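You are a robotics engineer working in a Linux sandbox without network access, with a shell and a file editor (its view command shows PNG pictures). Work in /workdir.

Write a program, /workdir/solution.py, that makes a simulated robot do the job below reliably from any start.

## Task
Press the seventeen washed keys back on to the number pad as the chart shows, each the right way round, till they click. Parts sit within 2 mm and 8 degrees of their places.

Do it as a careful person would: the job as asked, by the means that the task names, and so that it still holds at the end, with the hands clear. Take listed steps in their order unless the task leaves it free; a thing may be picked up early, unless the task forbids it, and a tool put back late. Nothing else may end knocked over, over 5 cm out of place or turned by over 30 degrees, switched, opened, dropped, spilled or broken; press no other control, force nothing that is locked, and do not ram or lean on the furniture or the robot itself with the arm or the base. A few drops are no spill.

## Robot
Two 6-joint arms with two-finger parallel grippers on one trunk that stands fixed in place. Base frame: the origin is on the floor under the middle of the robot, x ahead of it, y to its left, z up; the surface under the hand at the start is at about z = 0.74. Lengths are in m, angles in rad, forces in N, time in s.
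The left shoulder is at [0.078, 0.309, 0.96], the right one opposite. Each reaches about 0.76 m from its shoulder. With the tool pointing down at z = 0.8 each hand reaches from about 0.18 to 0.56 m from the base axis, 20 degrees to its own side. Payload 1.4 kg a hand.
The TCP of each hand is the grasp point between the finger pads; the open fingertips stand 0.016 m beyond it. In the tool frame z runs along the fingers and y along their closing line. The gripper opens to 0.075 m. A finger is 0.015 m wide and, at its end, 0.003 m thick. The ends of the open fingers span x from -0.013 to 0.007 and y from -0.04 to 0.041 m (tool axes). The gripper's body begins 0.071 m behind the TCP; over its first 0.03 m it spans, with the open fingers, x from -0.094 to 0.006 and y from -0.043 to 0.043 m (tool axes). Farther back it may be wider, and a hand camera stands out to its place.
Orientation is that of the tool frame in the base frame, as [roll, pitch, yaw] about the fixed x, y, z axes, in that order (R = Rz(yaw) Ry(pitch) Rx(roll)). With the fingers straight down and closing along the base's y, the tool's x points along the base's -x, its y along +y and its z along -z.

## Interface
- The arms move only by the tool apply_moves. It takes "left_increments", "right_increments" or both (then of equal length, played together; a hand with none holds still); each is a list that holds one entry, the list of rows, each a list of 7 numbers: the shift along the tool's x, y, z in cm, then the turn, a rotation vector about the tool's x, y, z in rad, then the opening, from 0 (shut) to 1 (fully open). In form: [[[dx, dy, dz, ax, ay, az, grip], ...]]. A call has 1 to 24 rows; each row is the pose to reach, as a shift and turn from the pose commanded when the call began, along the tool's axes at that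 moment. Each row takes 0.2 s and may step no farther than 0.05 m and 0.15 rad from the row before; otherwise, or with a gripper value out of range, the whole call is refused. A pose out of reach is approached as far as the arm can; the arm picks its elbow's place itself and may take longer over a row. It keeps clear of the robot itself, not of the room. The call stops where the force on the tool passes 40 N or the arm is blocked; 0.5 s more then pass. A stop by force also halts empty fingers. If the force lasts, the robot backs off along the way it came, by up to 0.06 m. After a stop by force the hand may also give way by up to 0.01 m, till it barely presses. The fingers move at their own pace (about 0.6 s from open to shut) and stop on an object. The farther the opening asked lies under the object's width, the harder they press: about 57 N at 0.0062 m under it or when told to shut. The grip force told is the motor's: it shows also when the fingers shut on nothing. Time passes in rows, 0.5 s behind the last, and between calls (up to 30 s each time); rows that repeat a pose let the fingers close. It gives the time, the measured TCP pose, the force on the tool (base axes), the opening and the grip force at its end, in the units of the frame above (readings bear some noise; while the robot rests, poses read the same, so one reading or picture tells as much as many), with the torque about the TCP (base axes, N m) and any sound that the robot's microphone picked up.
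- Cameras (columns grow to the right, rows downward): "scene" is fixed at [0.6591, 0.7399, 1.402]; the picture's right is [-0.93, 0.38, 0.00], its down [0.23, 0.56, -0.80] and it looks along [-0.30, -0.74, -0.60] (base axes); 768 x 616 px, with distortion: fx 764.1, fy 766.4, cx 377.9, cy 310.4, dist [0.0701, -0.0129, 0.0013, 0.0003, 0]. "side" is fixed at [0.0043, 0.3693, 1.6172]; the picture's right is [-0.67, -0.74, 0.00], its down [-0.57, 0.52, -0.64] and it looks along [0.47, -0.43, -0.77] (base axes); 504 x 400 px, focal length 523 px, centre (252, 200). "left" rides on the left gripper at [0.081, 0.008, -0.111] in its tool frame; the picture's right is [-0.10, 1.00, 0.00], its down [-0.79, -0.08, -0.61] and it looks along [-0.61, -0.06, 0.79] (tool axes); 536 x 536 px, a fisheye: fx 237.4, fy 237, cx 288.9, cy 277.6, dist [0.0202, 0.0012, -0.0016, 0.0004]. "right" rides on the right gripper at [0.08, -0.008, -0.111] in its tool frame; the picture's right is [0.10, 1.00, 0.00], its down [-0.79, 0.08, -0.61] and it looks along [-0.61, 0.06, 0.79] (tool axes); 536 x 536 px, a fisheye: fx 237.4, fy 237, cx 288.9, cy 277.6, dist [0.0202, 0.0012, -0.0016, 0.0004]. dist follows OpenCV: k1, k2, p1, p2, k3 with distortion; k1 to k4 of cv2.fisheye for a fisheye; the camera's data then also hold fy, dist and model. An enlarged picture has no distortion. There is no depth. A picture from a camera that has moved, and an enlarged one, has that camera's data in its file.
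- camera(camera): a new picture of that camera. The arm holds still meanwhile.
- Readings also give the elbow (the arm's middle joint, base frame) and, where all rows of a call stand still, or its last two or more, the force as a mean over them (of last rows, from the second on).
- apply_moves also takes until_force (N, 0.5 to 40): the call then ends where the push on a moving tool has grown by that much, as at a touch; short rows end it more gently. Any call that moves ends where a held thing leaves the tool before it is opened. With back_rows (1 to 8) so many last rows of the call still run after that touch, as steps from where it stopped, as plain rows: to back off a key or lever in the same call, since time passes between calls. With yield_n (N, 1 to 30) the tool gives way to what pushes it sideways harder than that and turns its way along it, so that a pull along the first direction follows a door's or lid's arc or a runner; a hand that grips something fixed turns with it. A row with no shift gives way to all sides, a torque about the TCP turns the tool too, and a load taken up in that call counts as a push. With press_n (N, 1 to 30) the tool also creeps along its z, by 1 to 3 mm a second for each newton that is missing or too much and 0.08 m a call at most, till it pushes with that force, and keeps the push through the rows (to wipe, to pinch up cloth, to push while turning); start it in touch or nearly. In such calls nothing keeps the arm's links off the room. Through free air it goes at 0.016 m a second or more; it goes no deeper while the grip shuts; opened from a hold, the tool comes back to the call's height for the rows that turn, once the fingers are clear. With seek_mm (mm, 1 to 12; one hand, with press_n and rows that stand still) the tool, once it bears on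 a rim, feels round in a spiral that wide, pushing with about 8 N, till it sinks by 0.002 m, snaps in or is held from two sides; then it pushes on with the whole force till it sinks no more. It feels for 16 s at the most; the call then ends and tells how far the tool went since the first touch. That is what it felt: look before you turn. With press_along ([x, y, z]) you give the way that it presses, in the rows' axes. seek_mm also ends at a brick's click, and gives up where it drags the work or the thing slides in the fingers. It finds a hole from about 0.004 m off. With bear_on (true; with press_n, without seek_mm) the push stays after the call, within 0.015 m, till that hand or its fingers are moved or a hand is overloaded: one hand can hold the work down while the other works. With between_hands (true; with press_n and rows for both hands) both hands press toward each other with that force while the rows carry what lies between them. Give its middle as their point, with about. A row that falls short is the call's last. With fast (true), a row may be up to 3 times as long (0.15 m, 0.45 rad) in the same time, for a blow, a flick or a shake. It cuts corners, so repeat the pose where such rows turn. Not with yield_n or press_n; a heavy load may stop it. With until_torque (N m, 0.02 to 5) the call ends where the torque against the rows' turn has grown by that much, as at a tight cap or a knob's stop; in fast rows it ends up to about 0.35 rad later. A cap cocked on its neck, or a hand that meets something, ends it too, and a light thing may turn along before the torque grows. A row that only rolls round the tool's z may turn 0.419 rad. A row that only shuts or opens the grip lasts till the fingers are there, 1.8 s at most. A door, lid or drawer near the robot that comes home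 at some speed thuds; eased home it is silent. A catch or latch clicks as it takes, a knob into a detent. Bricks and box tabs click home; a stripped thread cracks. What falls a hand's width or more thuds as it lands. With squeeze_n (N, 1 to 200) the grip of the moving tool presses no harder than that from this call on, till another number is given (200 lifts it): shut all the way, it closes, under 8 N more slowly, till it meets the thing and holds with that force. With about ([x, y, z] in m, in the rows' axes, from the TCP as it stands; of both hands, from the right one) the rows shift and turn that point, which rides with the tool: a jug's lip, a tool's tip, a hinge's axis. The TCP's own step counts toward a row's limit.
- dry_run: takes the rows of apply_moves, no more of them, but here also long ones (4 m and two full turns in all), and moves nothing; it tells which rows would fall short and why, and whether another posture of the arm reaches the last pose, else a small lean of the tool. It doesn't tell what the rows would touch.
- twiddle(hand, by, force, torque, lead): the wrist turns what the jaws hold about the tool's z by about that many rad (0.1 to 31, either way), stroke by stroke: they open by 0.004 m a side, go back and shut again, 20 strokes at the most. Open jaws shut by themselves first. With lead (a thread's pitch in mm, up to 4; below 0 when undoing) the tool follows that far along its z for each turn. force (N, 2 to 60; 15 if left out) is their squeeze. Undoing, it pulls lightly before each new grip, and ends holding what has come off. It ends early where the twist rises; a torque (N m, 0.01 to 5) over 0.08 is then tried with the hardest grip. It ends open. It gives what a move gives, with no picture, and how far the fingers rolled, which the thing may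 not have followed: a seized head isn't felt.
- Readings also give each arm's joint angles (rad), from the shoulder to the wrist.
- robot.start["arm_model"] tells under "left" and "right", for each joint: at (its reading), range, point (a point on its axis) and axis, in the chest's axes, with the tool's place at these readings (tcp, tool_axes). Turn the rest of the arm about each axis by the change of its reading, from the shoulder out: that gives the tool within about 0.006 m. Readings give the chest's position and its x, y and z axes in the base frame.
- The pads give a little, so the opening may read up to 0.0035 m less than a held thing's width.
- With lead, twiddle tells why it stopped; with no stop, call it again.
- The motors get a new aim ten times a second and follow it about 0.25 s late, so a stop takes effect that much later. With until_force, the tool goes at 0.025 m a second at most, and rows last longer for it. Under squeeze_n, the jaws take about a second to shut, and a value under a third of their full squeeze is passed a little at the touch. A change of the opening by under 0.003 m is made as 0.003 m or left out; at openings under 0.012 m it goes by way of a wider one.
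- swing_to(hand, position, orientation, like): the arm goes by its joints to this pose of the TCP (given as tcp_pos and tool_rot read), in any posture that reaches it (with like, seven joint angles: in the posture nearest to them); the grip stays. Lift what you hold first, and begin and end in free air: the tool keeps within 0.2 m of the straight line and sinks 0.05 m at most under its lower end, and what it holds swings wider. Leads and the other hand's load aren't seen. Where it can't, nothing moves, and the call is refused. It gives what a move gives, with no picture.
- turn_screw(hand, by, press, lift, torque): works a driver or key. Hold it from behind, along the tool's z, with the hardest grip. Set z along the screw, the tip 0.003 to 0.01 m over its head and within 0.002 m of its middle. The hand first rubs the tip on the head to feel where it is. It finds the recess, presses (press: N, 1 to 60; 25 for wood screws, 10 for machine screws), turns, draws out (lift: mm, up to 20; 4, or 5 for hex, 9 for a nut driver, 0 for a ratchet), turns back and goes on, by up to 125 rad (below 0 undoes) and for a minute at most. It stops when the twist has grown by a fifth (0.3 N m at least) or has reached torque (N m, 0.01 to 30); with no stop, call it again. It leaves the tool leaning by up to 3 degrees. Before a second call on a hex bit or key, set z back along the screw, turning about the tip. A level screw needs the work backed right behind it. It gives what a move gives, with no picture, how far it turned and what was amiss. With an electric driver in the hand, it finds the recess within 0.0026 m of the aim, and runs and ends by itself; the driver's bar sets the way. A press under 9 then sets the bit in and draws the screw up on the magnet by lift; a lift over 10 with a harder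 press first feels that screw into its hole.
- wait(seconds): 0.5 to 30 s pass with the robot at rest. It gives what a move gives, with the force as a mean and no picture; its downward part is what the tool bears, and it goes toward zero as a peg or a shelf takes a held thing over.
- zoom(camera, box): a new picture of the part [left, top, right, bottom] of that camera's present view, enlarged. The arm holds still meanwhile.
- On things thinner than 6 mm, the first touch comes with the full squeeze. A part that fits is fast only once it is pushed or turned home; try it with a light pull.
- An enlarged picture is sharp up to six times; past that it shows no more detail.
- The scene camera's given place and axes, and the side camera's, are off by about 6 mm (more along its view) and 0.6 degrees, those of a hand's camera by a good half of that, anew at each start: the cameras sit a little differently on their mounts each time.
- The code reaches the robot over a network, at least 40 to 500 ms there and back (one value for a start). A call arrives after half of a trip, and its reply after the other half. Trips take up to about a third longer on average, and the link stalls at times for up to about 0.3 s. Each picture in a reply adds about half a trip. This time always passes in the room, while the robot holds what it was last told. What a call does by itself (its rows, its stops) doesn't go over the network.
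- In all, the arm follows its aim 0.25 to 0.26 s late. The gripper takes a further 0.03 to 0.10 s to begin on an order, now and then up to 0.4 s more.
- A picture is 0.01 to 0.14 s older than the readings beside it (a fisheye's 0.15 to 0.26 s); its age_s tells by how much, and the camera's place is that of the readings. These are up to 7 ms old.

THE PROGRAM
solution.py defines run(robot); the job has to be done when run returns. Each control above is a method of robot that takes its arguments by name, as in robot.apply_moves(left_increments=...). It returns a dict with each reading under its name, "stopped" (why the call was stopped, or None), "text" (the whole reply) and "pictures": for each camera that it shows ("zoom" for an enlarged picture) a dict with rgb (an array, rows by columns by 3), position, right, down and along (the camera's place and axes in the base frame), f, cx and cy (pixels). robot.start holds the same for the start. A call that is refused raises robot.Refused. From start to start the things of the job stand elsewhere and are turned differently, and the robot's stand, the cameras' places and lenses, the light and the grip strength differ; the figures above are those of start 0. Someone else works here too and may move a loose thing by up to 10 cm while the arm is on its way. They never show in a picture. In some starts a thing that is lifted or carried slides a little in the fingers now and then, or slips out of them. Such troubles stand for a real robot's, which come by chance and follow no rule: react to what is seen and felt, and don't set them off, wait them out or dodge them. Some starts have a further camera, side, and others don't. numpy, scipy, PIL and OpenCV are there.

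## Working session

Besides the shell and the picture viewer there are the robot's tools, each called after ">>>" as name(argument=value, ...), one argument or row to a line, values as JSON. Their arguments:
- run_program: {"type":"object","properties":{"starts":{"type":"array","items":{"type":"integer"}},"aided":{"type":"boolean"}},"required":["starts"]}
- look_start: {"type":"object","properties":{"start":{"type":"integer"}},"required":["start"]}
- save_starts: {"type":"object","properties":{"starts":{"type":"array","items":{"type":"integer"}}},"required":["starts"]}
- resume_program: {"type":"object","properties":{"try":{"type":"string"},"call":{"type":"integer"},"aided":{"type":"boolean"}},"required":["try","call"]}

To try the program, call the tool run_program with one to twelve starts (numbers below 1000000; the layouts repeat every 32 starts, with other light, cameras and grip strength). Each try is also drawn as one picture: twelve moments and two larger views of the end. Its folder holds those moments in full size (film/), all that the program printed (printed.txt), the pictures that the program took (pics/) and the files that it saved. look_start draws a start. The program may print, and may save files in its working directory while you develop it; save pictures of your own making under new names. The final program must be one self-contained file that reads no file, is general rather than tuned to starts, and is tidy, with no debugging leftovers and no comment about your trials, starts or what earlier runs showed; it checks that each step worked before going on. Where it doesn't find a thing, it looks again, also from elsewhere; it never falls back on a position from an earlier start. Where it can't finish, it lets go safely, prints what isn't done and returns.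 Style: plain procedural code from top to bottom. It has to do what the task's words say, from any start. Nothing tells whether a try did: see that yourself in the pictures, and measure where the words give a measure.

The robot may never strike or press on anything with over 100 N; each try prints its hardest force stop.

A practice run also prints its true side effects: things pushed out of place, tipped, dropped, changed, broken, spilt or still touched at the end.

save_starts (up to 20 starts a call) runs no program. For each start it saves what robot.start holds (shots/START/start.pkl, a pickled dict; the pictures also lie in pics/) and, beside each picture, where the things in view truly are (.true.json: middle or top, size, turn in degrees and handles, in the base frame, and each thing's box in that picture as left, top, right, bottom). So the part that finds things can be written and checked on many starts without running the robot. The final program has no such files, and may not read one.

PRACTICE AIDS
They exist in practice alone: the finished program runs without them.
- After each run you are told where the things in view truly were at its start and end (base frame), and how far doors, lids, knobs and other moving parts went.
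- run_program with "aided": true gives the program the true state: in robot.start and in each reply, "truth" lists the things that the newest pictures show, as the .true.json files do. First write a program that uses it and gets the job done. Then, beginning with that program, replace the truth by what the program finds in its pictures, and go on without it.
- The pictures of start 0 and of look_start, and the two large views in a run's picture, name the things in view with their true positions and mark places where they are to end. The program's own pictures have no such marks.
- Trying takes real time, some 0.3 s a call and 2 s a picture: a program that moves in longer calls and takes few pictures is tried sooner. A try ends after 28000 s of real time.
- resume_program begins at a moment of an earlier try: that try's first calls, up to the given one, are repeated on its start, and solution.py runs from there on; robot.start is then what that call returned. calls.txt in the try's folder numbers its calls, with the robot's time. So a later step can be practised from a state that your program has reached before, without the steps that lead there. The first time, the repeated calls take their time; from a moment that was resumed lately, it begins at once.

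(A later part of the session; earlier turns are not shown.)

>>> run_program(
  starts=[5,6,7,8,9,10,11,12,13,14,15,16],
  aided=true,
)

```text
start 5: the program ran to its end; ended at 1582 s after 922 calls; force stops 0; side effects: none; picture: runs/022_start5/film.png
truly, at the start (base frame, m): blue key middle [0.504, -0.231, 0.747], turned -129.0 degrees; grey key middle [0.551, 0.112, 0.747], turned -64.0 degrees; grey key middle [0.449, 0.086, 0.747], turned -46.0 degrees; grey key middle [0.494, 0.124, 0.747], turned -82.0 degrees; white key middle [0.452, -0.181, 0.747], turned -82.0 degrees; white key middle [0.625, 0.053, 0.747], turned -81.0 degrees; white key middle [0.549, -0.447, 0.747], turned -94.0 degrees; grey key middle [0.561, 0.16, 0.747], turned -104.0 degrees; white key middle [0.572, -0.242, 0.747], turned -138.0 degrees; white key middle [0.5, 0.184, 0.747], turned -102.0 degrees; white key middle [0.431, 0.037, 0.747], turned -70.0 degrees; white key middle [0.592, -0.408, 0.747], turned -81.0 degrees; white key middle [0.487, -0.285, 0.747], turned -41.0 degrees; white key middle [0.63, -0.21, 0.747], turned -33.0 degrees; orange key middle [0.434, -0.358, 0.747], turned -49.0 degrees; white key middle [0.538, -0.338, 0.747], turned 10.0 degrees
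truly, at the end (base frame, m): blue key middle [0.581, -0.101, 0.772], turned -90.0 degrees; grey key middle [0.581, -0.12, 0.772], turned 90.0 degrees; grey key middle [0.581, -0.139, 0.772], turned -90.0 degrees; grey key middle [0.581, -0.158, 0.772], turned -90.0 degrees; white key middle [0.562, -0.101, 0.772], turned -90.0 degrees; white key middle [0.562, -0.12, 0.772], turned -90.0 degrees; white key middle [0.562, -0.139, 0.772], turned -90.0 degrees; grey key middle [0.553, -0.158, 0.772], turned -90.0 degrees; white key middle [0.543, -0.101, 0.772], turned -90.0 degrees; white key middle [0.543, -0.12, 0.772], turned -90.0 degrees; white key middle [0.543, -0.139, 0.772], turned -90.0 degrees; white key middle [0.524, -0.101, 0.772], turned -90.0 degrees; white key middle [0.524, -0.12, 0.772], turned -90.0 degrees; white key middle [0.524, -0.139, 0.772], turned -90.0 degrees; orange key middle [0.515, -0.158, 0.772], turned -90.0 degrees; white key middle [0.505, -0.111, 0.772], turned -90.0 degrees
missing []

start 6: the program ran to its end; ended at 1736 s after 948 calls; force stops 0; side effects: none; picture: runs/022_start6/film.png
truly, at the start (base frame, m): blue key middle [0.31, -0.129, 0.747], turned -133.0 degrees; grey key middle [0.6, 0.145, 0.747], turned -76.0 degrees; grey key middle [0.31, 0.185, 0.747], turned -50.0 degrees; grey key middle [0.566, 0.203, 0.747], turned -30.0 degrees; white key middle [0.437, -0.146, 0.747], turned -85.0 degrees; white key middle [0.431, 0.176, 0.747], turned -102.0 degrees; white key middle [0.51, -0.227, 0.747], turned -79.0 degrees; grey key middle [0.368, 0.148, 0.747], turned -125.0 degrees; white key middle [0.461, -0.252, 0.747], turned 168.0 degrees; white key middle [0.508,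 0.179, 0.747], turned -95.0 degrees; white key middle [0.388, 0.101, 0.747], turned -32.0 degrees; white key middle [0.404, -0.303, 0.747], turned -88.0 degrees; white key middle [0.531, -0.129, 0.747], turned -52.0 degrees; white key middle [0.383, -0.178, 0.747], turned -64.0 degrees; orange key middle [0.385, -0.36, 0.747], turned -97.0 degrees; white key middle [0.606, -0.154, 0.747], turned -14.0 degrees
truly, at the end (base frame, m): blue key middle [0.532, -0.002, 0.772], turned -90.0 degrees; grey key middle [0.531, -0.021, 0.772], turned -90.0 degrees; grey key middle [0.531, -0.04, 0.772], turned -90.0 degrees; grey key middle [0.531, -0.059, 0.772], turned -90.0 degrees; white key middle [0.512, -0.002, 0.772], turned -90.0 degrees; white key middle [0.36, 0.129, 0.748], turned 164.0 degrees; white key middle [0.512, -0.04, 0.772], turned -90.0 degrees; grey key middle [0.503, -0.059, 0.772], turned -90.0 degrees; white key middle [0.493, -0.002, 0.772], turned -90.0 degrees; white key middle [0.493, -0.021, 0.772], turned -90.0 degrees; white key middle [0.493, -0.04, 0.772], turned -90.0 degrees; white key middle [0.474, -0.002, 0.772], turned -90.0 degrees; white key middle [0.474, -0.021, 0.772], turned -90.0 degrees; white key middle [0.474, -0.04, 0.772], turned -90.0 degrees; orange key middle [0.465, -0.059, 0.772], turned -90.0 degrees; white key middle [0.585, -0.121, 0.747], turned 36.0 degrees
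missing ['8', '0']

start 7: the program ran to its end; ended at 1416 s after 845 calls; force stops 0; side effects: none; picture: runs/022_start7/film.png
truly, at the start (base frame, m): blue key middle [0.506, -0.262, 0.747], turned -117.0 degrees; grey key middle [0.395, 0.212, 0.747], turned -42.0 degrees; grey key middle [0.326, 0.175, 0.747], turned -60.0 degrees; grey key middle [0.474, 0.083, 0.747], turned -53.0 degrees; white key middle [0.491, -0.147, 0.747], turned -88.0 degrees; white key middle [0.541, 0.141, 0.747], turned -101.0 degrees; white key middle [0.561, -0.332, 0.747], turned -59.0 degrees; grey key middle [0.544, 0.259, 0.747], turned -62.0 degrees; white key middle [0.443, -0.255, 0.747], turned -88.0 degrees; white key middle [0.374, 0.294, 0.747], turned -88.0 degrees; white key middle [0.547, 0.072, 0.747], turned -93.0 degrees; white key middle [0.413, -0.312, 0.747], turned -64.0 degrees; white key middle [0.614, -0.125, 0.747], turned 21.0 degrees; white key middle [0.375, -0.191, 0.747], turned -51.0 degrees; orange key middle [0.445, -0.381, 0.747], turned -88.0 degrees; white key middle [0.555, -0.166, 0.747], turned -32.0 degrees
truly, at the end (base frame, m): blue key middle [0.532, -0.001, 0.772], turned -90.0 degrees; grey key middle [0.532, -0.02, 0.772], turned -90.0 degrees; grey key middle [0.532, -0.039, 0.772], turned -90.0 degrees; grey key middle [0.532, -0.058, 0.772], turned -90.0 degrees; white key middle [0.513, -0.001, 0.772], turned -90.0 degrees; white key middle [0.513, -0.02, 0.772], turned -90.0 degrees; white key middle [0.513, -0.039, 0.772], turned -90.0 degrees; grey key middle [0.504, -0.059, 0.772], turned -90.0 degrees; white key middle [0.494, -0.001, 0.772], turned -90.0 degrees; white key middle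 [0.494, -0.021, 0.772], turned -90.0 degrees; white key middle [0.494, -0.04, 0.772], turned -90.0 degrees; white key middle [0.475, -0.002, 0.772], turned -90.0 degrees; white key middle [0.475, -0.021, 0.772], turned -90.0 degrees; white key middle [0.475, -0.04, 0.772], turned -90.0 degrees; orange key middle [0.465, -0.059, 0.772], turned -90.0 degrees; white key middle [0.456, -0.011, 0.772], turned -90.0 degrees
missing []

start 8: the program crashed; ended at 2080 s after 1300 calls; force stops 1, the hardest at 40 N; side effects: none; picture: runs/022_start8/film.png
truly, at the start (base frame, m): blue key middle [0.428, -0.249, 0.747], turned -114.0 degrees; grey key middle [0.498, 0.221, 0.747], turned -103.0 degrees; grey key middle [0.456, 0.184, 0.747], turned -104.0 degrees; grey key middle [0.612, 0.232, 0.747], turned -97.0 degrees; white key middle [0.323, -0.059, 0.747], turned -105.0 degrees; white key middle [0.523, 0.18, 0.747], turned -87.0 degrees; white key middle [0.525, -0.33, 0.747], turned -104.0 degrees; grey key middle [0.507, 0.284, 0.747], turned -89.0 degrees; white key middle [0.437, -0.209, 0.747], turned -126.0 degrees; white key middle [0.452, 0.245, 0.747], turned -90.0 degrees; white key middle [0.552, 0.082, 0.747], turned -65.0 degrees; white key middle [0.444, -0.341, 0.747], turned -49.0 degrees; white key middle [0.594, -0.203, 0.747], turned 6.0 degrees; white key middle [0.431, -0.139, 0.747], turned -100.0 degrees; orange key middle [0.55, -0.387, 0.747], turned -86.0 degrees; white key middle [0.384, -0.159, 0.747], turned 9.0 degrees
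truly, at the end (base frame, m): blue key middle [0.532, -0.001, 0.772], turned -90.0 degrees; grey key middle [0.532, -0.02, 0.772], turned -90.0 degrees; grey key middle [0.532, -0.039, 0.772], turned 180.0 degrees; grey key middle [0.532, -0.058, 0.772], turned -90.0 degrees; white key middle [0.321, -0.07, 0.747], turned -116.0 degrees; white key middle [0.513, -0.02, 0.772], turned -90.0 degrees; white key middle [0.513, -0.039, 0.772], turned -90.0 degrees; grey key middle [0.504, -0.058, 0.772], turned -90.0 degrees; white key middle [0.494, -0.001, 0.772], turned -90.0 degrees; white key middle [0.494, -0.02, 0.772], turned -90.0 degrees; white key middle [0.494, -0.039, 0.772], turned -90.0 degrees; white key middle [0.475, -0.001, 0.772], turned -90.0 degrees; white key middle [0.475, -0.02, 0.772], turned -90.0 degrees; white key middle [0.475, -0.039, 0.772], turned -90.0 degrees; orange key middle [0.55, -0.387, 0.747], turned -86.0 degrees; white key middle [0.456, -0.011, 0.772], turned -90.0 degrees
call cap

start 9: the program crashed; ended at 2100 s after 1300 calls; force stops 1, the hardest at 40 N; side effects: none; picture: runs/022_start9/film.png
truly, at the start (base frame, m): blue key middle [0.324, -0.216, 0.747], turned -66.0 degrees; grey key middle [0.383, 0.099, 0.747], turned -40.0 degrees; grey key middle [0.546, 0.03, 0.747], turned -53.0 degrees; grey key middle [0.528, 0.147, 0.747], turned -36.0 degrees; white key middle [0.397, -0.161, 0.747], turned -52.0 degrees; white key middle [0.454, 0.031, 0.747], turned -84.0 degrees; white key middle [0.693, -0.26, 0.747], turned -39.0 degrees; grey key middle [0.494, 0.234, 0.747], turned -81.0 degrees; white key middle [0.433, -0.208, 0.747], turned -111.0 degrees; white key middle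 [0.358, 0.194, 0.747], turned -105.0 degrees; white key middle [0.37, 0.022, 0.747], turned -30.0 degrees; white key middle [0.514, -0.298, 0.747], turned -75.0 degrees; white key middle [0.615, -0.25, 0.747], turned -37.0 degrees; white key middle [0.558, -0.178, 0.747], turned -38.0 degrees; orange key middle [0.629, -0.373, 0.747], turned -53.0 degrees; white key middle [0.382, -0.239, 0.747], turned 21.0 degrees
truly, at the end (base frame, m): blue key middle [0.531, -0.052, 0.772], turned -90.0 degrees; grey key middle [0.531, -0.071, 0.772], turned -90.0 degrees; grey key middle [0.531, -0.09, 0.772], turned -90.0 degrees; grey key middle [0.301, 0.054, 0.747], turned 91.0 degrees; white key middle [0.388, -0.047, 0.747], turned -89.0 degrees; white key middle [0.512, -0.071, 0.772], turned -90.0 degrees; white key middle [0.512, -0.09, 0.772], turned -90.0 degrees; grey key middle [0.503, -0.109, 0.772], turned 90.0 degrees; white key middle [0.493, -0.052, 0.772], turned -90.0 degrees; white key middle [0.493, -0.071, 0.772], turned -90.0 degrees; white key middle [0.493, -0.09, 0.772], turned -90.0 degrees; white key middle [0.474, -0.052, 0.772], turned -90.0 degrees; white key middle [0.614, -0.249, 0.747], turned -37.0 degrees; white key middle [0.558, -0.178, 0.747], turned -38.0 degrees; orange key middle [0.629, -0.373, 0.747], turned -53.0 degrees; white key middle [0.382, -0.239, 0.747], turned 21.0 degrees
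call cap

start 10: the program ran to its end; ended at 1874 s after 1126 calls; force stops 0; side effects: none; picture: runs/022_start10/film.png
truly, at the start (base frame, m): blue key middle [0.338, -0.273, 0.747], turned -115.0 degrees; grey key middle [0.378, 0.118, 0.747], turned -92.0 degrees; grey key middle [0.501, -0.007, 0.747], turned -89.0 degrees; grey key middle [0.61, -0.015, 0.747], turned -36.0 degrees; white key middle [0.452, -0.317, 0.747], turned -86.0 degrees; white key middle [0.593, 0.055, 0.747], turned -127.0 degrees; white key middle [0.5, -0.33, 0.747], turned -103.0 degrees; grey key middle [0.489, 0.152, 0.747], turned -67.0 degrees; white key middle [0.58, -0.333, 0.747], turned 58.0 degrees; white key middle [0.333, 0.078, 0.747], turned -112.0 degrees; white key middle [0.557, -0.035, 0.747], turned -44.0 degrees; white key middle [0.359, -0.345, 0.747], turned -64.0 degrees; white key middle [0.434, -0.217, 0.747], turned -93.0 degrees; white key middle [0.554, -0.211, 0.747], turned -58.0 degrees; orange key middle [0.51, -0.421, 0.747], turned -63.0 degrees; white key middle [0.625, -0.239, 0.747], turned -31.0 degrees
truly, at the end (base frame, m): blue key middle [0.525, -0.101, 0.774], turned -90.0 degrees; grey key middle [0.525, -0.12, 0.774], turned -89.0 degrees; grey key middle [0.525, -0.139, 0.774], turned -90.0 degrees; grey key middle [0.61, -0.015, 0.747], turned -36.0 degrees; white key middle [0.506, -0.101, 0.775], turned -90.0 degrees; white key middle [0.506, -0.12, 0.775], turned -90.0 degrees; white key middle [0.506, -0.139, 0.776], turned -90.0 degrees; grey key middle [0.496, -0.158, 0.776], turned -89.0 degrees; white key middle [0.507, -0.034, 0.748], turned 51.0 degrees; white key middle [0.487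, -0.12, 0.777], turned -90.0 degrees; white key middle [0.487, -0.139, 0.777], turned -90.0 degrees; white key middle [0.468, -0.101, 0.778], turned -90.0 degrees; white key middle [0.468, -0.12, 0.778], turned -89.0 degrees; white key middle [0.468, -0.139, 0.778], turned -90.0 degrees; orange key middle [0.368, -0.002, 0.747], turned -90.0 degrees; white key middle [0.449, -0.111, 0.779], turned -90.0 degrees
missing ['-', 'Enter']

start 11: the program crashed; ended at 2026 s after 1300 calls; force stops 0; side effects: np enter is still touched; picture: runs/022_start11/film.png
truly, at the start (base frame, m): blue key middle [0.492, -0.286, 0.747], turned -68.0 degrees; grey key middle [0.381, 0.114, 0.747], turned -30.0 degrees; grey key middle [0.531, 0.083, 0.747], turned -48.0 degrees; grey key middle [0.491, 0.227, 0.747], turned -97.0 degrees; white key middle [0.512, -0.238, 0.747], turned -84.0 degrees; white key middle [0.594, 0.111, 0.747], turned -80.0 degrees; white key middle [0.64, -0.23, 0.747], turned -76.0 degrees; grey key middle [0.567, 0.267, 0.747], turned -56.0 degrees; white key middle [0.444, -0.153, 0.747], turned -48.0 degrees; white key middle [0.331, 0.267, 0.747], turned -76.0 degrees; white key middle [0.487, 0.085, 0.747], turned -60.0 degrees; white key middle [0.371, -0.238, 0.747], turned -73.0 degrees; white key middle [0.578, -0.196, 0.747], turned -68.0 degrees; white key middle [0.489, -0.179, 0.747], turned -80.0 degrees; orange key middle [0.576, -0.292, 0.747], turned -98.0 degrees; white key middle [0.388, -0.15, 0.747], turned 32.0 degrees
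truly, at the end (base frame, m): blue key middle [0.532, -0.001, 0.772], turned -90.0 degrees; grey key middle [0.532, -0.02, 0.772], turned -89.0 degrees; grey key middle [0.531, -0.039, 0.772], turned -90.0 degrees; grey key middle [0.531, -0.058, 0.772], turned 90.0 degrees; white key middle [0.512, -0.001, 0.772], turned -90.0 degrees; white key middle [0.512, -0.02, 0.772], turned -90.0 degrees; white key middle [0.512, -0.039, 0.772], turned -90.0 degrees; grey key middle [0.503, -0.058, 0.772], turned -90.0 degrees; white key middle [0.493, -0.001, 0.772], turned -90.0 degrees; white key middle [0.493, -0.02, 0.772], turned -90.0 degrees; white key middle [0.493, -0.039, 0.772], turned -90.0 degrees; white key middle [0.474, -0.001, 0.772], turned -90.0 degrees; white key middle [0.474, -0.02, 0.772], turned -90.0 degrees; white key middle [0.362, 0.001, 0.747], turned -90.0 degrees; orange key middle [0.466, -0.058, 0.78], turned -90.0 degrees; white key middle [0.455, -0.011, 0.772], turned -90.0 degrees
call cap

start 12: the program ran to its end; ended at 1535 s after 812 calls; force stops 0; side effects: none; picture: runs/022_start12/film.png
truly, at the start (base frame, m): blue key middle [0.538, -0.203, 0.747], turned -74.0 degrees; grey key middle [0.55, 0.324, 0.747], turned -33.0 degrees; grey key middle [0.419, 0.318, 0.747], turned -84.0 degrees; grey key middle [0.681, 0.184, 0.747], turned -93.0 degrees; white key middle [0.43, -0.093, 0.747], turned -70.0 degrees; white key middle [0.499, 0.167, 0.747], turned -82.0 degrees; white key middle [0.646, -0.247, 0.747], turned -85.0 degrees; grey key middle [0.625, 0.387, 0.747], turned -52.0 degrees; white key middle [0.685, -0.083, 0.747], turned -86.0 degrees; white key middle [0.487, 0.354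, 0.747], turned -127.0 degrees; white key middle [0.568, 0.21, 0.747], turned -57.0 degrees; white key middle [0.615, -0.161, 0.747], turned -97.0 degrees; white key middle [0.494, -0.091, 0.747], turned -31.0 degrees; white key middle [0.669, 0.037, 0.747], turned -71.0 degrees; orange key middle [0.554, -0.27, 0.747], turned -83.0 degrees; white key middle [0.487, -0.046, 0.747], turned -4.0 degrees
truly, at the end (base frame, m): blue key middle [0.582, 0.099, 0.772], turned -90.0 degrees; grey key middle [0.582, 0.08, 0.772], turned -90.0 degrees; grey key middle [0.582, 0.061, 0.772], turned 0.0 degrees; grey key middle [0.582, 0.042, 0.772], turned -90.0 degrees; white key middle [0.563, 0.099, 0.772], turned -90.0 degrees; white key middle [0.563, 0.08, 0.772], turned -90.0 degrees; white key middle [0.563, 0.061, 0.772], turned -90.0 degrees; grey key middle [0.553, 0.042, 0.772], turned -90.0 degrees; white key middle [0.685, -0.083, 0.747], turned -86.0 degrees; white key middle [0.543, 0.08, 0.772], turned -90.0 degrees; white key middle [0.543, 0.061, 0.772], turned -90.0 degrees; white key middle [0.524, 0.099, 0.772], turned -90.0 degrees; white key middle [0.524, 0.08, 0.772], turned -90.0 degrees; white key middle [0.669, 0.037, 0.747], turned -71.0 degrees; orange key middle [0.515, 0.042, 0.772], turned -90.0 degrees; white key middle [0.505, 0.089, 0.772], turned -90.0 degrees
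missing ['4', '3']

start 13: the program crashed; ended at 2347 s after 1300 calls; force stops 0; side effects: np two is still touched; np three is still touched; picture: runs/022_start13/film.png
truly, at the start (base frame, m): blue key middle [0.442, -0.299, 0.747], turned -72.0 degrees; grey key middle [0.483, 0.193, 0.747], turned -75.0 degrees; grey key middle [0.385, 0.105, 0.747], turned -91.0 degrees; grey key middle [0.54, 0.195, 0.747], turned -81.0 degrees; white key middle [0.38, -0.055, 0.747], turned -61.0 degrees; white key middle [0.55, 0.127, 0.747], turned -116.0 degrees; white key middle [0.641, -0.287, 0.747], turned -43.0 degrees; grey key middle [0.534, 0.31, 0.747], turned -114.0 degrees; white key middle [0.425, -0.247, 0.747], turned -95.0 degrees; white key middle [0.358, 0.287, 0.747], turned -135.0 degrees; white key middle [0.391, 0.021, 0.747], turned -54.0 degrees; white key middle [0.449, -0.379, 0.747], turned -55.0 degrees; white key middle [0.537, -0.216, 0.747], turned -67.0 degrees; white key middle [0.493, -0.17, 0.747], turned -92.0 degrees; orange key middle [0.39, -0.295, 0.747], turned -91.0 degrees; white key middle [0.489, -0.248, 0.747], turned -28.0 degrees
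truly, at the end (base frame, m): blue key middle [0.532, -0.001, 0.772], turned -90.0 degrees; grey key middle [0.532, -0.02, 0.772], turned -90.0 degrees; grey key middle [0.532, -0.039, 0.772], turned 180.0 degrees; grey key middle [0.532, -0.058, 0.772], turned 91.0 degrees; white key middle [0.329, 0.016, 0.747], turned -91.0 degrees; white key middle [0.513, -0.02, 0.772], turned -89.0 degrees; white key middle [0.513, -0.039, 0.772], turned -90.0 degrees; grey key middle [0.503, -0.058, 0.772], turned -90.0 degrees; white key middle [0.494, -0.001, 0.772], turned -90.0 degrees; white key middle [0.494, -0.02, 0.772], turned -90.0 degrees; white key middle [0.494, -0.039, 0.772], turned -90.0 degrees; white key middle [0.475, -0.001, 0.772], turned -88.0 degrees; white key middle [0.475, -0.02, 0.772], turned -90.0 degrees; white key middle [0.476, -0.039, 0.779], turned -90.0 degrees; orange key middle [0.39, -0.295, 0.747], turned -91.0 degrees; white key middle [0.489, -0.248, 0.747], turned -28.0 degrees
call cap

start 14: the program ran to its end; ended at 1940 s after 1137 calls; force stops 0; side effects: none; picture: runs/022_start14/film.png
truly, at the start (base frame, m): blue key middle [0.462, -0.279, 0.747], turned -121.0 degrees; grey key middle [0.395, 0.112, 0.747], turned -84.0 degrees; grey key middle [0.464, 0.209, 0.747], turned -94.0 degrees; grey key middle [0.533, 0.215, 0.747], turned -56.0 degrees; white key middle [0.348, -0.078, 0.747], turned -85.0 degrees; white key middle [0.571, 0.156, 0.747], turned -94.0 degrees; white key middle [0.518, -0.27, 0.747], turned -57.0 degrees; grey key middle [0.583, 0.296, 0.747], turned -120.0 degrees; white key middle [0.625, -0.267, 0.747], turned -144.0 degrees; white key middle [0.385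, 0.151, 0.747], turned -115.0 degrees; white key middle [0.565, 0.073, 0.747], turned -89.0 degrees; white key middle [0.549, -0.232, 0.747], turned -85.0 degrees; white key middle [0.577, -0.169, 0.747], turned -41.0 degrees; white key middle [0.504, -0.218, 0.747], turned -47.0 degrees; orange key middle [0.387, -0.242, 0.747], turned -62.0 degrees; white key middle [0.38, -0.176, 0.747], turned -21.0 degrees
truly, at the end (base frame, m): blue key middle [0.532, -0.002, 0.772], turned -90.0 degrees; grey key middle [0.532, -0.021, 0.772], turned -90.0 degrees; grey key middle [0.532, -0.04, 0.772], turned -90.0 degrees; grey key middle [0.532, -0.059, 0.772], turned 90.0 degrees; white key middle [0.512, -0.002, 0.772], turned -90.0 degrees; white key middle [0.512, -0.021, 0.772], turned -90.0 degrees; white key middle [0.512, -0.04, 0.772], turned -90.0 degrees; grey key middle [0.503, -0.059, 0.772], turned 90.0 degrees; white key middle [0.493, -0.002, 0.772], turned -90.0 degrees; white key middle [0.493, -0.021, 0.772], turned -90.0 degrees; white key middle [0.493, -0.04, 0.772], turned -90.0 degrees; white key middle [0.474, -0.002, 0.772], turned -90.0 degrees; white key middle [0.474, -0.021, 0.772], turned -90.0 degrees; white key middle [0.474, -0.04, 0.772], turned -90.0 degrees; orange key middle [0.465, -0.059, 0.772], turned -90.0 degrees; white key middle [0.455, -0.011, 0.772], turned -90.0 degrees
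missing ['Del']

start 15: the program ran to its end; ended at 1400 s after 837 calls; force stops 0; side effects: none; picture: runs/022_start15/film.png
truly, at the start (base frame, m): blue key middle [0.494, -0.232, 0.747], turned -122.0 degrees; grey key middle [0.5, 0.197, 0.747], turned -78.0 degrees; grey key middle [0.364, 0.082, 0.747], turned -103.0 degrees; grey key middle [0.575, 0.174, 0.747], turned -51.0 degrees; white key middle [0.33, -0.108, 0.747], turned -54.0 degrees; white key middle [0.611, 0.069, 0.747], turned -138.0 degrees; white key middle [0.602, -0.279, 0.747], turned -95.0 degrees; grey key middle [0.582, 0.293, 0.747], turned -50.0 degrees; white key middle [0.433, -0.247, 0.747], turned -146.0 degrees; white key middle [0.399, 0.274, 0.747], turned -83.0 degrees; white key middle [0.422, 0.061, 0.747], turned -78.0 degrees; white key middle [0.534, -0.376, 0.747], turned -105.0 degrees; white key middle [0.453, -0.207, 0.747], turned -71.0 degrees; white key middle [0.416, -0.155, 0.747], turned -55.0 degrees; orange key middle [0.499, -0.32, 0.747], turned -78.0 degrees; white key middle [0.495, -0.272, 0.747], turned -8.0 degrees
truly, at the end (base frame, m): blue key middle [0.532, -0.001, 0.772], turned -90.0 degrees; grey key middle [0.532, -0.02, 0.772], turned -90.0 degrees; grey key middle [0.532, -0.039, 0.772], turned 180.0 degrees; grey key middle [0.532, -0.058, 0.772], turned -90.0 degrees; white key middle [0.513, -0.001, 0.772], turned -90.0 degrees; white key middle [0.513, -0.02, 0.772], turned -90.0 degrees; white key middle [0.513, -0.039, 0.772], turned -90.0 degrees; grey key middle [0.503, -0.058, 0.772], turned 90.0 degrees; white key middle [0.494, -0.001, 0.772], turned -90.0 degrees; white key middle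 [0.494, -0.02, 0.772], turned -90.0 degrees; white key middle [0.494, -0.039, 0.772], turned -90.0 degrees; white key middle [0.475, -0.001, 0.772], turned -90.0 degrees; white key middle [0.475, -0.02, 0.772], turned -90.0 degrees; white key middle [0.475, -0.039, 0.772], turned -90.0 degrees; orange key middle [0.465, -0.058, 0.772], turned -90.0 degrees; white key middle [0.456, -0.011, 0.772], turned -90.0 degrees
missing []

start 16: the program crashed; ended at 2255 s after 1300 calls; force stops 0; side effects: np two is still touched; picture: runs/022_start16/film.png
truly, at the start (base frame, m): blue key middle [0.368, -0.036, 0.747], turned -112.0 degrees; grey key middle [0.373, 0.261, 0.747], turned -66.0 degrees; grey key middle [0.445, 0.288, 0.747], turned -74.0 degrees; grey key middle [0.512, 0.275, 0.747], turned -44.0 degrees; white key middle [0.501, -0.128, 0.747], turned -61.0 degrees; white key middle [0.586, 0.153, 0.747], turned -99.0 degrees; white key middle [0.6, -0.142, 0.747], turned -56.0 degrees; grey key middle [0.615, 0.262, 0.747], turned -51.0 degrees; white key middle [0.557, -0.128, 0.747], turned -137.0 degrees; white key middle [0.381, 0.305, 0.747], turned -74.0 degrees; white key middle [0.39, 0.208, 0.747], turned -57.0 degrees; white key middle [0.435, -0.29, 0.747], turned -66.0 degrees; white key middle [0.608, 0.036, 0.747], turned -45.0 degrees; white key middle [0.416, -0.068, 0.747], turned -67.0 degrees; orange key middle [0.375, -0.144, 0.747], turned -108.0 degrees; white key middle [0.584, -0.202, 0.747], turned 6.0 degrees
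truly, at the end (base frame, m): blue key middle [0.533, 0.099, 0.772], turned -90.0 degrees; grey key middle [0.533, 0.08, 0.772], turned -90.0 degrees; grey key middle [0.533, 0.061, 0.772], turned 0.0 degrees; grey key middle [0.533, 0.042, 0.772], turned -90.0 degrees; white key middle [0.514, 0.099, 0.772], turned -90.0 degrees; white key middle [0.514, 0.08, 0.772], turned -90.0 degrees; white key middle [0.514, 0.061, 0.773], turned -96.0 degrees; grey key middle [0.504, 0.041, 0.772], turned -90.0 degrees; white key middle [0.495, 0.099, 0.772], turned -90.0 degrees; white key middle [0.495, 0.08, 0.772], turned -90.0 degrees; white key middle [0.495, 0.061, 0.772], turned -89.0 degrees; white key middle [0.475, 0.099, 0.772], turned -90.0 degrees; white key middle [0.355, 0.003, 0.766], turned -90.0 degrees; white key middle [0.416, -0.068, 0.747], turned -67.0 degrees; orange key middle [0.375, -0.144, 0.747], turned -108.0 degrees; white key middle [0.584, -0.202, 0.747], turned 6.0 degrees
call cap
```

```bash
cd /workdir; df -h . | tail -1; for d in runs/022*; do echo == $d $(cat $d/printed.txt | tail -3 | cut -c1-200) aside $(grep -c ASIDE $d/dbg.txt) wide $(grep -c wide $d/dbg.txt) stops $(grep -c STOP $d/dbg.txt); done
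```

```text
/dev/vda        252G  3.4G   78G   5% /
== runs/022_start10 missing ['-', 'Enter'] aside 12 wide 9 stops 0
== runs/022_start11 call cap aside 14 wide 4 stops 1
== runs/022_start12 missing ['4', '3'] aside 0 wide 1 stops 1
== runs/022_start13 call cap aside 15 wide 0 stops 0
== runs/022_start14 missing ['Del'] aside 8 wide 1 stops 0
== runs/022_start15 missing [] aside 3 wide 0 stops 0
== runs/022_start16 call cap aside 4 wide 8 stops 0
== runs/022_start5 missing [] aside 0 wide 0 stops 0
== runs/022_start6 missing ['8', '0'] aside 2 wide 3 stops 2
== runs/022_start7 missing [] aside 0 wide 2 stops 0
== runs/022_start8 call cap aside 4 wide 2 stops 1
== runs/022_start9 call cap aside 6 wide 3 stops 1
```

```bash
cd /workdir && ls -la . src dev && wc -l src/*
```

```text
.:
total 112
drwxr-xr-x  9 agent agent  4096 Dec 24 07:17 .
drwxr-xr-x 22 root  root   4096 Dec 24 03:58 ..
drwxr-xr-x  2 agent agent  4096 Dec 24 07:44 dev
drwxr-xr-x  4 agent agent  4096 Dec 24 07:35 old
drwxr-xr-x  2 agent agent  4096 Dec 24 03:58 pics
drwxr-xr-x 36 agent agent  4096 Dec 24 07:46 runs
drwxr-xr-x 34 agent agent  4096 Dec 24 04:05 shots
-rw-r--r--  1 agent agent 73186 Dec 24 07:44 solution.py
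drwxr-xr-x  2 agent agent  4096 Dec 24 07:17 src
drwxr-xr-x  3 agent agent  4096 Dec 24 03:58 start0

dev:
total 21644
drwxr-xr-x 2 agent agent     4096 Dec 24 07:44 .
drwxr-xr-x 9 agent agent     4096 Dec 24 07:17 ..
-rw-r--r-- 1 agent agent 21092774 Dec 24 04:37 V.pkl
-rw-r--r-- 1 agent agent     1244 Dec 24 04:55 an8.py
-rw-r--r-- 1 agent agent     1421 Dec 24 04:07 base.py
-rw-r--r-- 1 agent agent     3771 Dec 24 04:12 base2.py
-rw-r--r-- 1 agent agent      127 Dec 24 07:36 build.sh
-rw-r--r-- 1 agent agent     3940 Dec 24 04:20 calib1.py
-rw-r--r-- 1 agent agent     1079 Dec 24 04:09 cam.py
-rw-r--r-- 1 agent agent     1060 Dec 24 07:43 crop.py
-rw-r--r-- 1 agent agent     1469 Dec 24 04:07 e1.py
-rw-r--r-- 1 agent agent     2449 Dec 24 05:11 e10.py
-rw-r--r-- 1 agent agent     3949 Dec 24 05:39 e11.py
-rw-r--r-- 1 agent agent     1250 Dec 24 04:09 e2.py
-rw-r--r-- 1 agent agent     1614 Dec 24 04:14 e3.py
-rw-r--r-- 1 agent agent      694 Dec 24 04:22 e4.py
-rw-r--r-- 1 agent agent     1379 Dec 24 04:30 e5.py
-rw-r--r-- 1 agent agent     3331 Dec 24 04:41 e6.py
-rw-r--r-- 1 agent agent     1292 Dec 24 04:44 e7.py
-rw-r--r-- 1 agent agent      993 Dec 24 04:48 e8.py
-rw-r--r-- 1 agent agent     1023 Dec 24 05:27 e9.py
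-rw-r--r-- 1 agent agent      295 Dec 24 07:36 ed.py
-rw-r--r-- 1 agent agent      569 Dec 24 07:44 evalpick.py
-rw-r--r-- 1 agent agent      857 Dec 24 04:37 glyph.py
-rw-r--r-- 1 agent agent      998 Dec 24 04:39 glyph2.py
-rw-r--r-- 1 agent agent   929240 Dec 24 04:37 glyphs.pkl
-rw-r--r-- 1 agent agent     1206 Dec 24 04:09 kin.py
-rw-r--r-- 1 agent agent     3416 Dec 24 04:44 lib7.py
-rw-r--r-- 1 agent agent      773 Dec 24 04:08 mont.py
-rw-r--r-- 1 agent agent     1955 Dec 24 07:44 rec.py
-rw-r--r-- 1 agent agent     4355 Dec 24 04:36 shape.py
-rw-r--r-- 1 agent agent     2909 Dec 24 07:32 shape2.py
-rw-r--r-- 1 agent agent     1515 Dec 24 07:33 shape3.py
-rw-r--r-- 1 agent agent      578 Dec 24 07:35 shiftleg.py
-rw-r--r-- 1 agent agent     1753 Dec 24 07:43 show.py

src:
total 96
drwxr-xr-x 2 agent agent  4096 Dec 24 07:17 .
drwxr-xr-x 9 agent agent  4096 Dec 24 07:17 ..
-rw-r--r-- 1 agent agent  2380 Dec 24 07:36 10_head.py
-rw-r--r-- 1 agent agent  4269 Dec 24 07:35 15_legends.py
-rw-r--r-- 1 agent agent  3348 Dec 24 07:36 20_geometry.py
-rw-r--r-- 1 agent agent 12937 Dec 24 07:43 30_arm.py
-rw-r--r-- 1 agent agent 20688 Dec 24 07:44 40_vision.py
-rw-r--r-- 1 agent agent 10300 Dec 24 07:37 50_plan.py
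-rw-r--r-- 1 agent agent  5038 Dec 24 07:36 60_search.py
-rw-r--r-- 1 agent agent 12271 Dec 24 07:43 70_handle.py
   50 src/10_head.py
   48 src/15_legends.py
  111 src/20_geometry.py
  288 src/30_arm.py
  407 src/40_vision.py
  207 src/50_plan.py
  106 src/60_search.py
  261 src/70_handle.py
 1478 total
```

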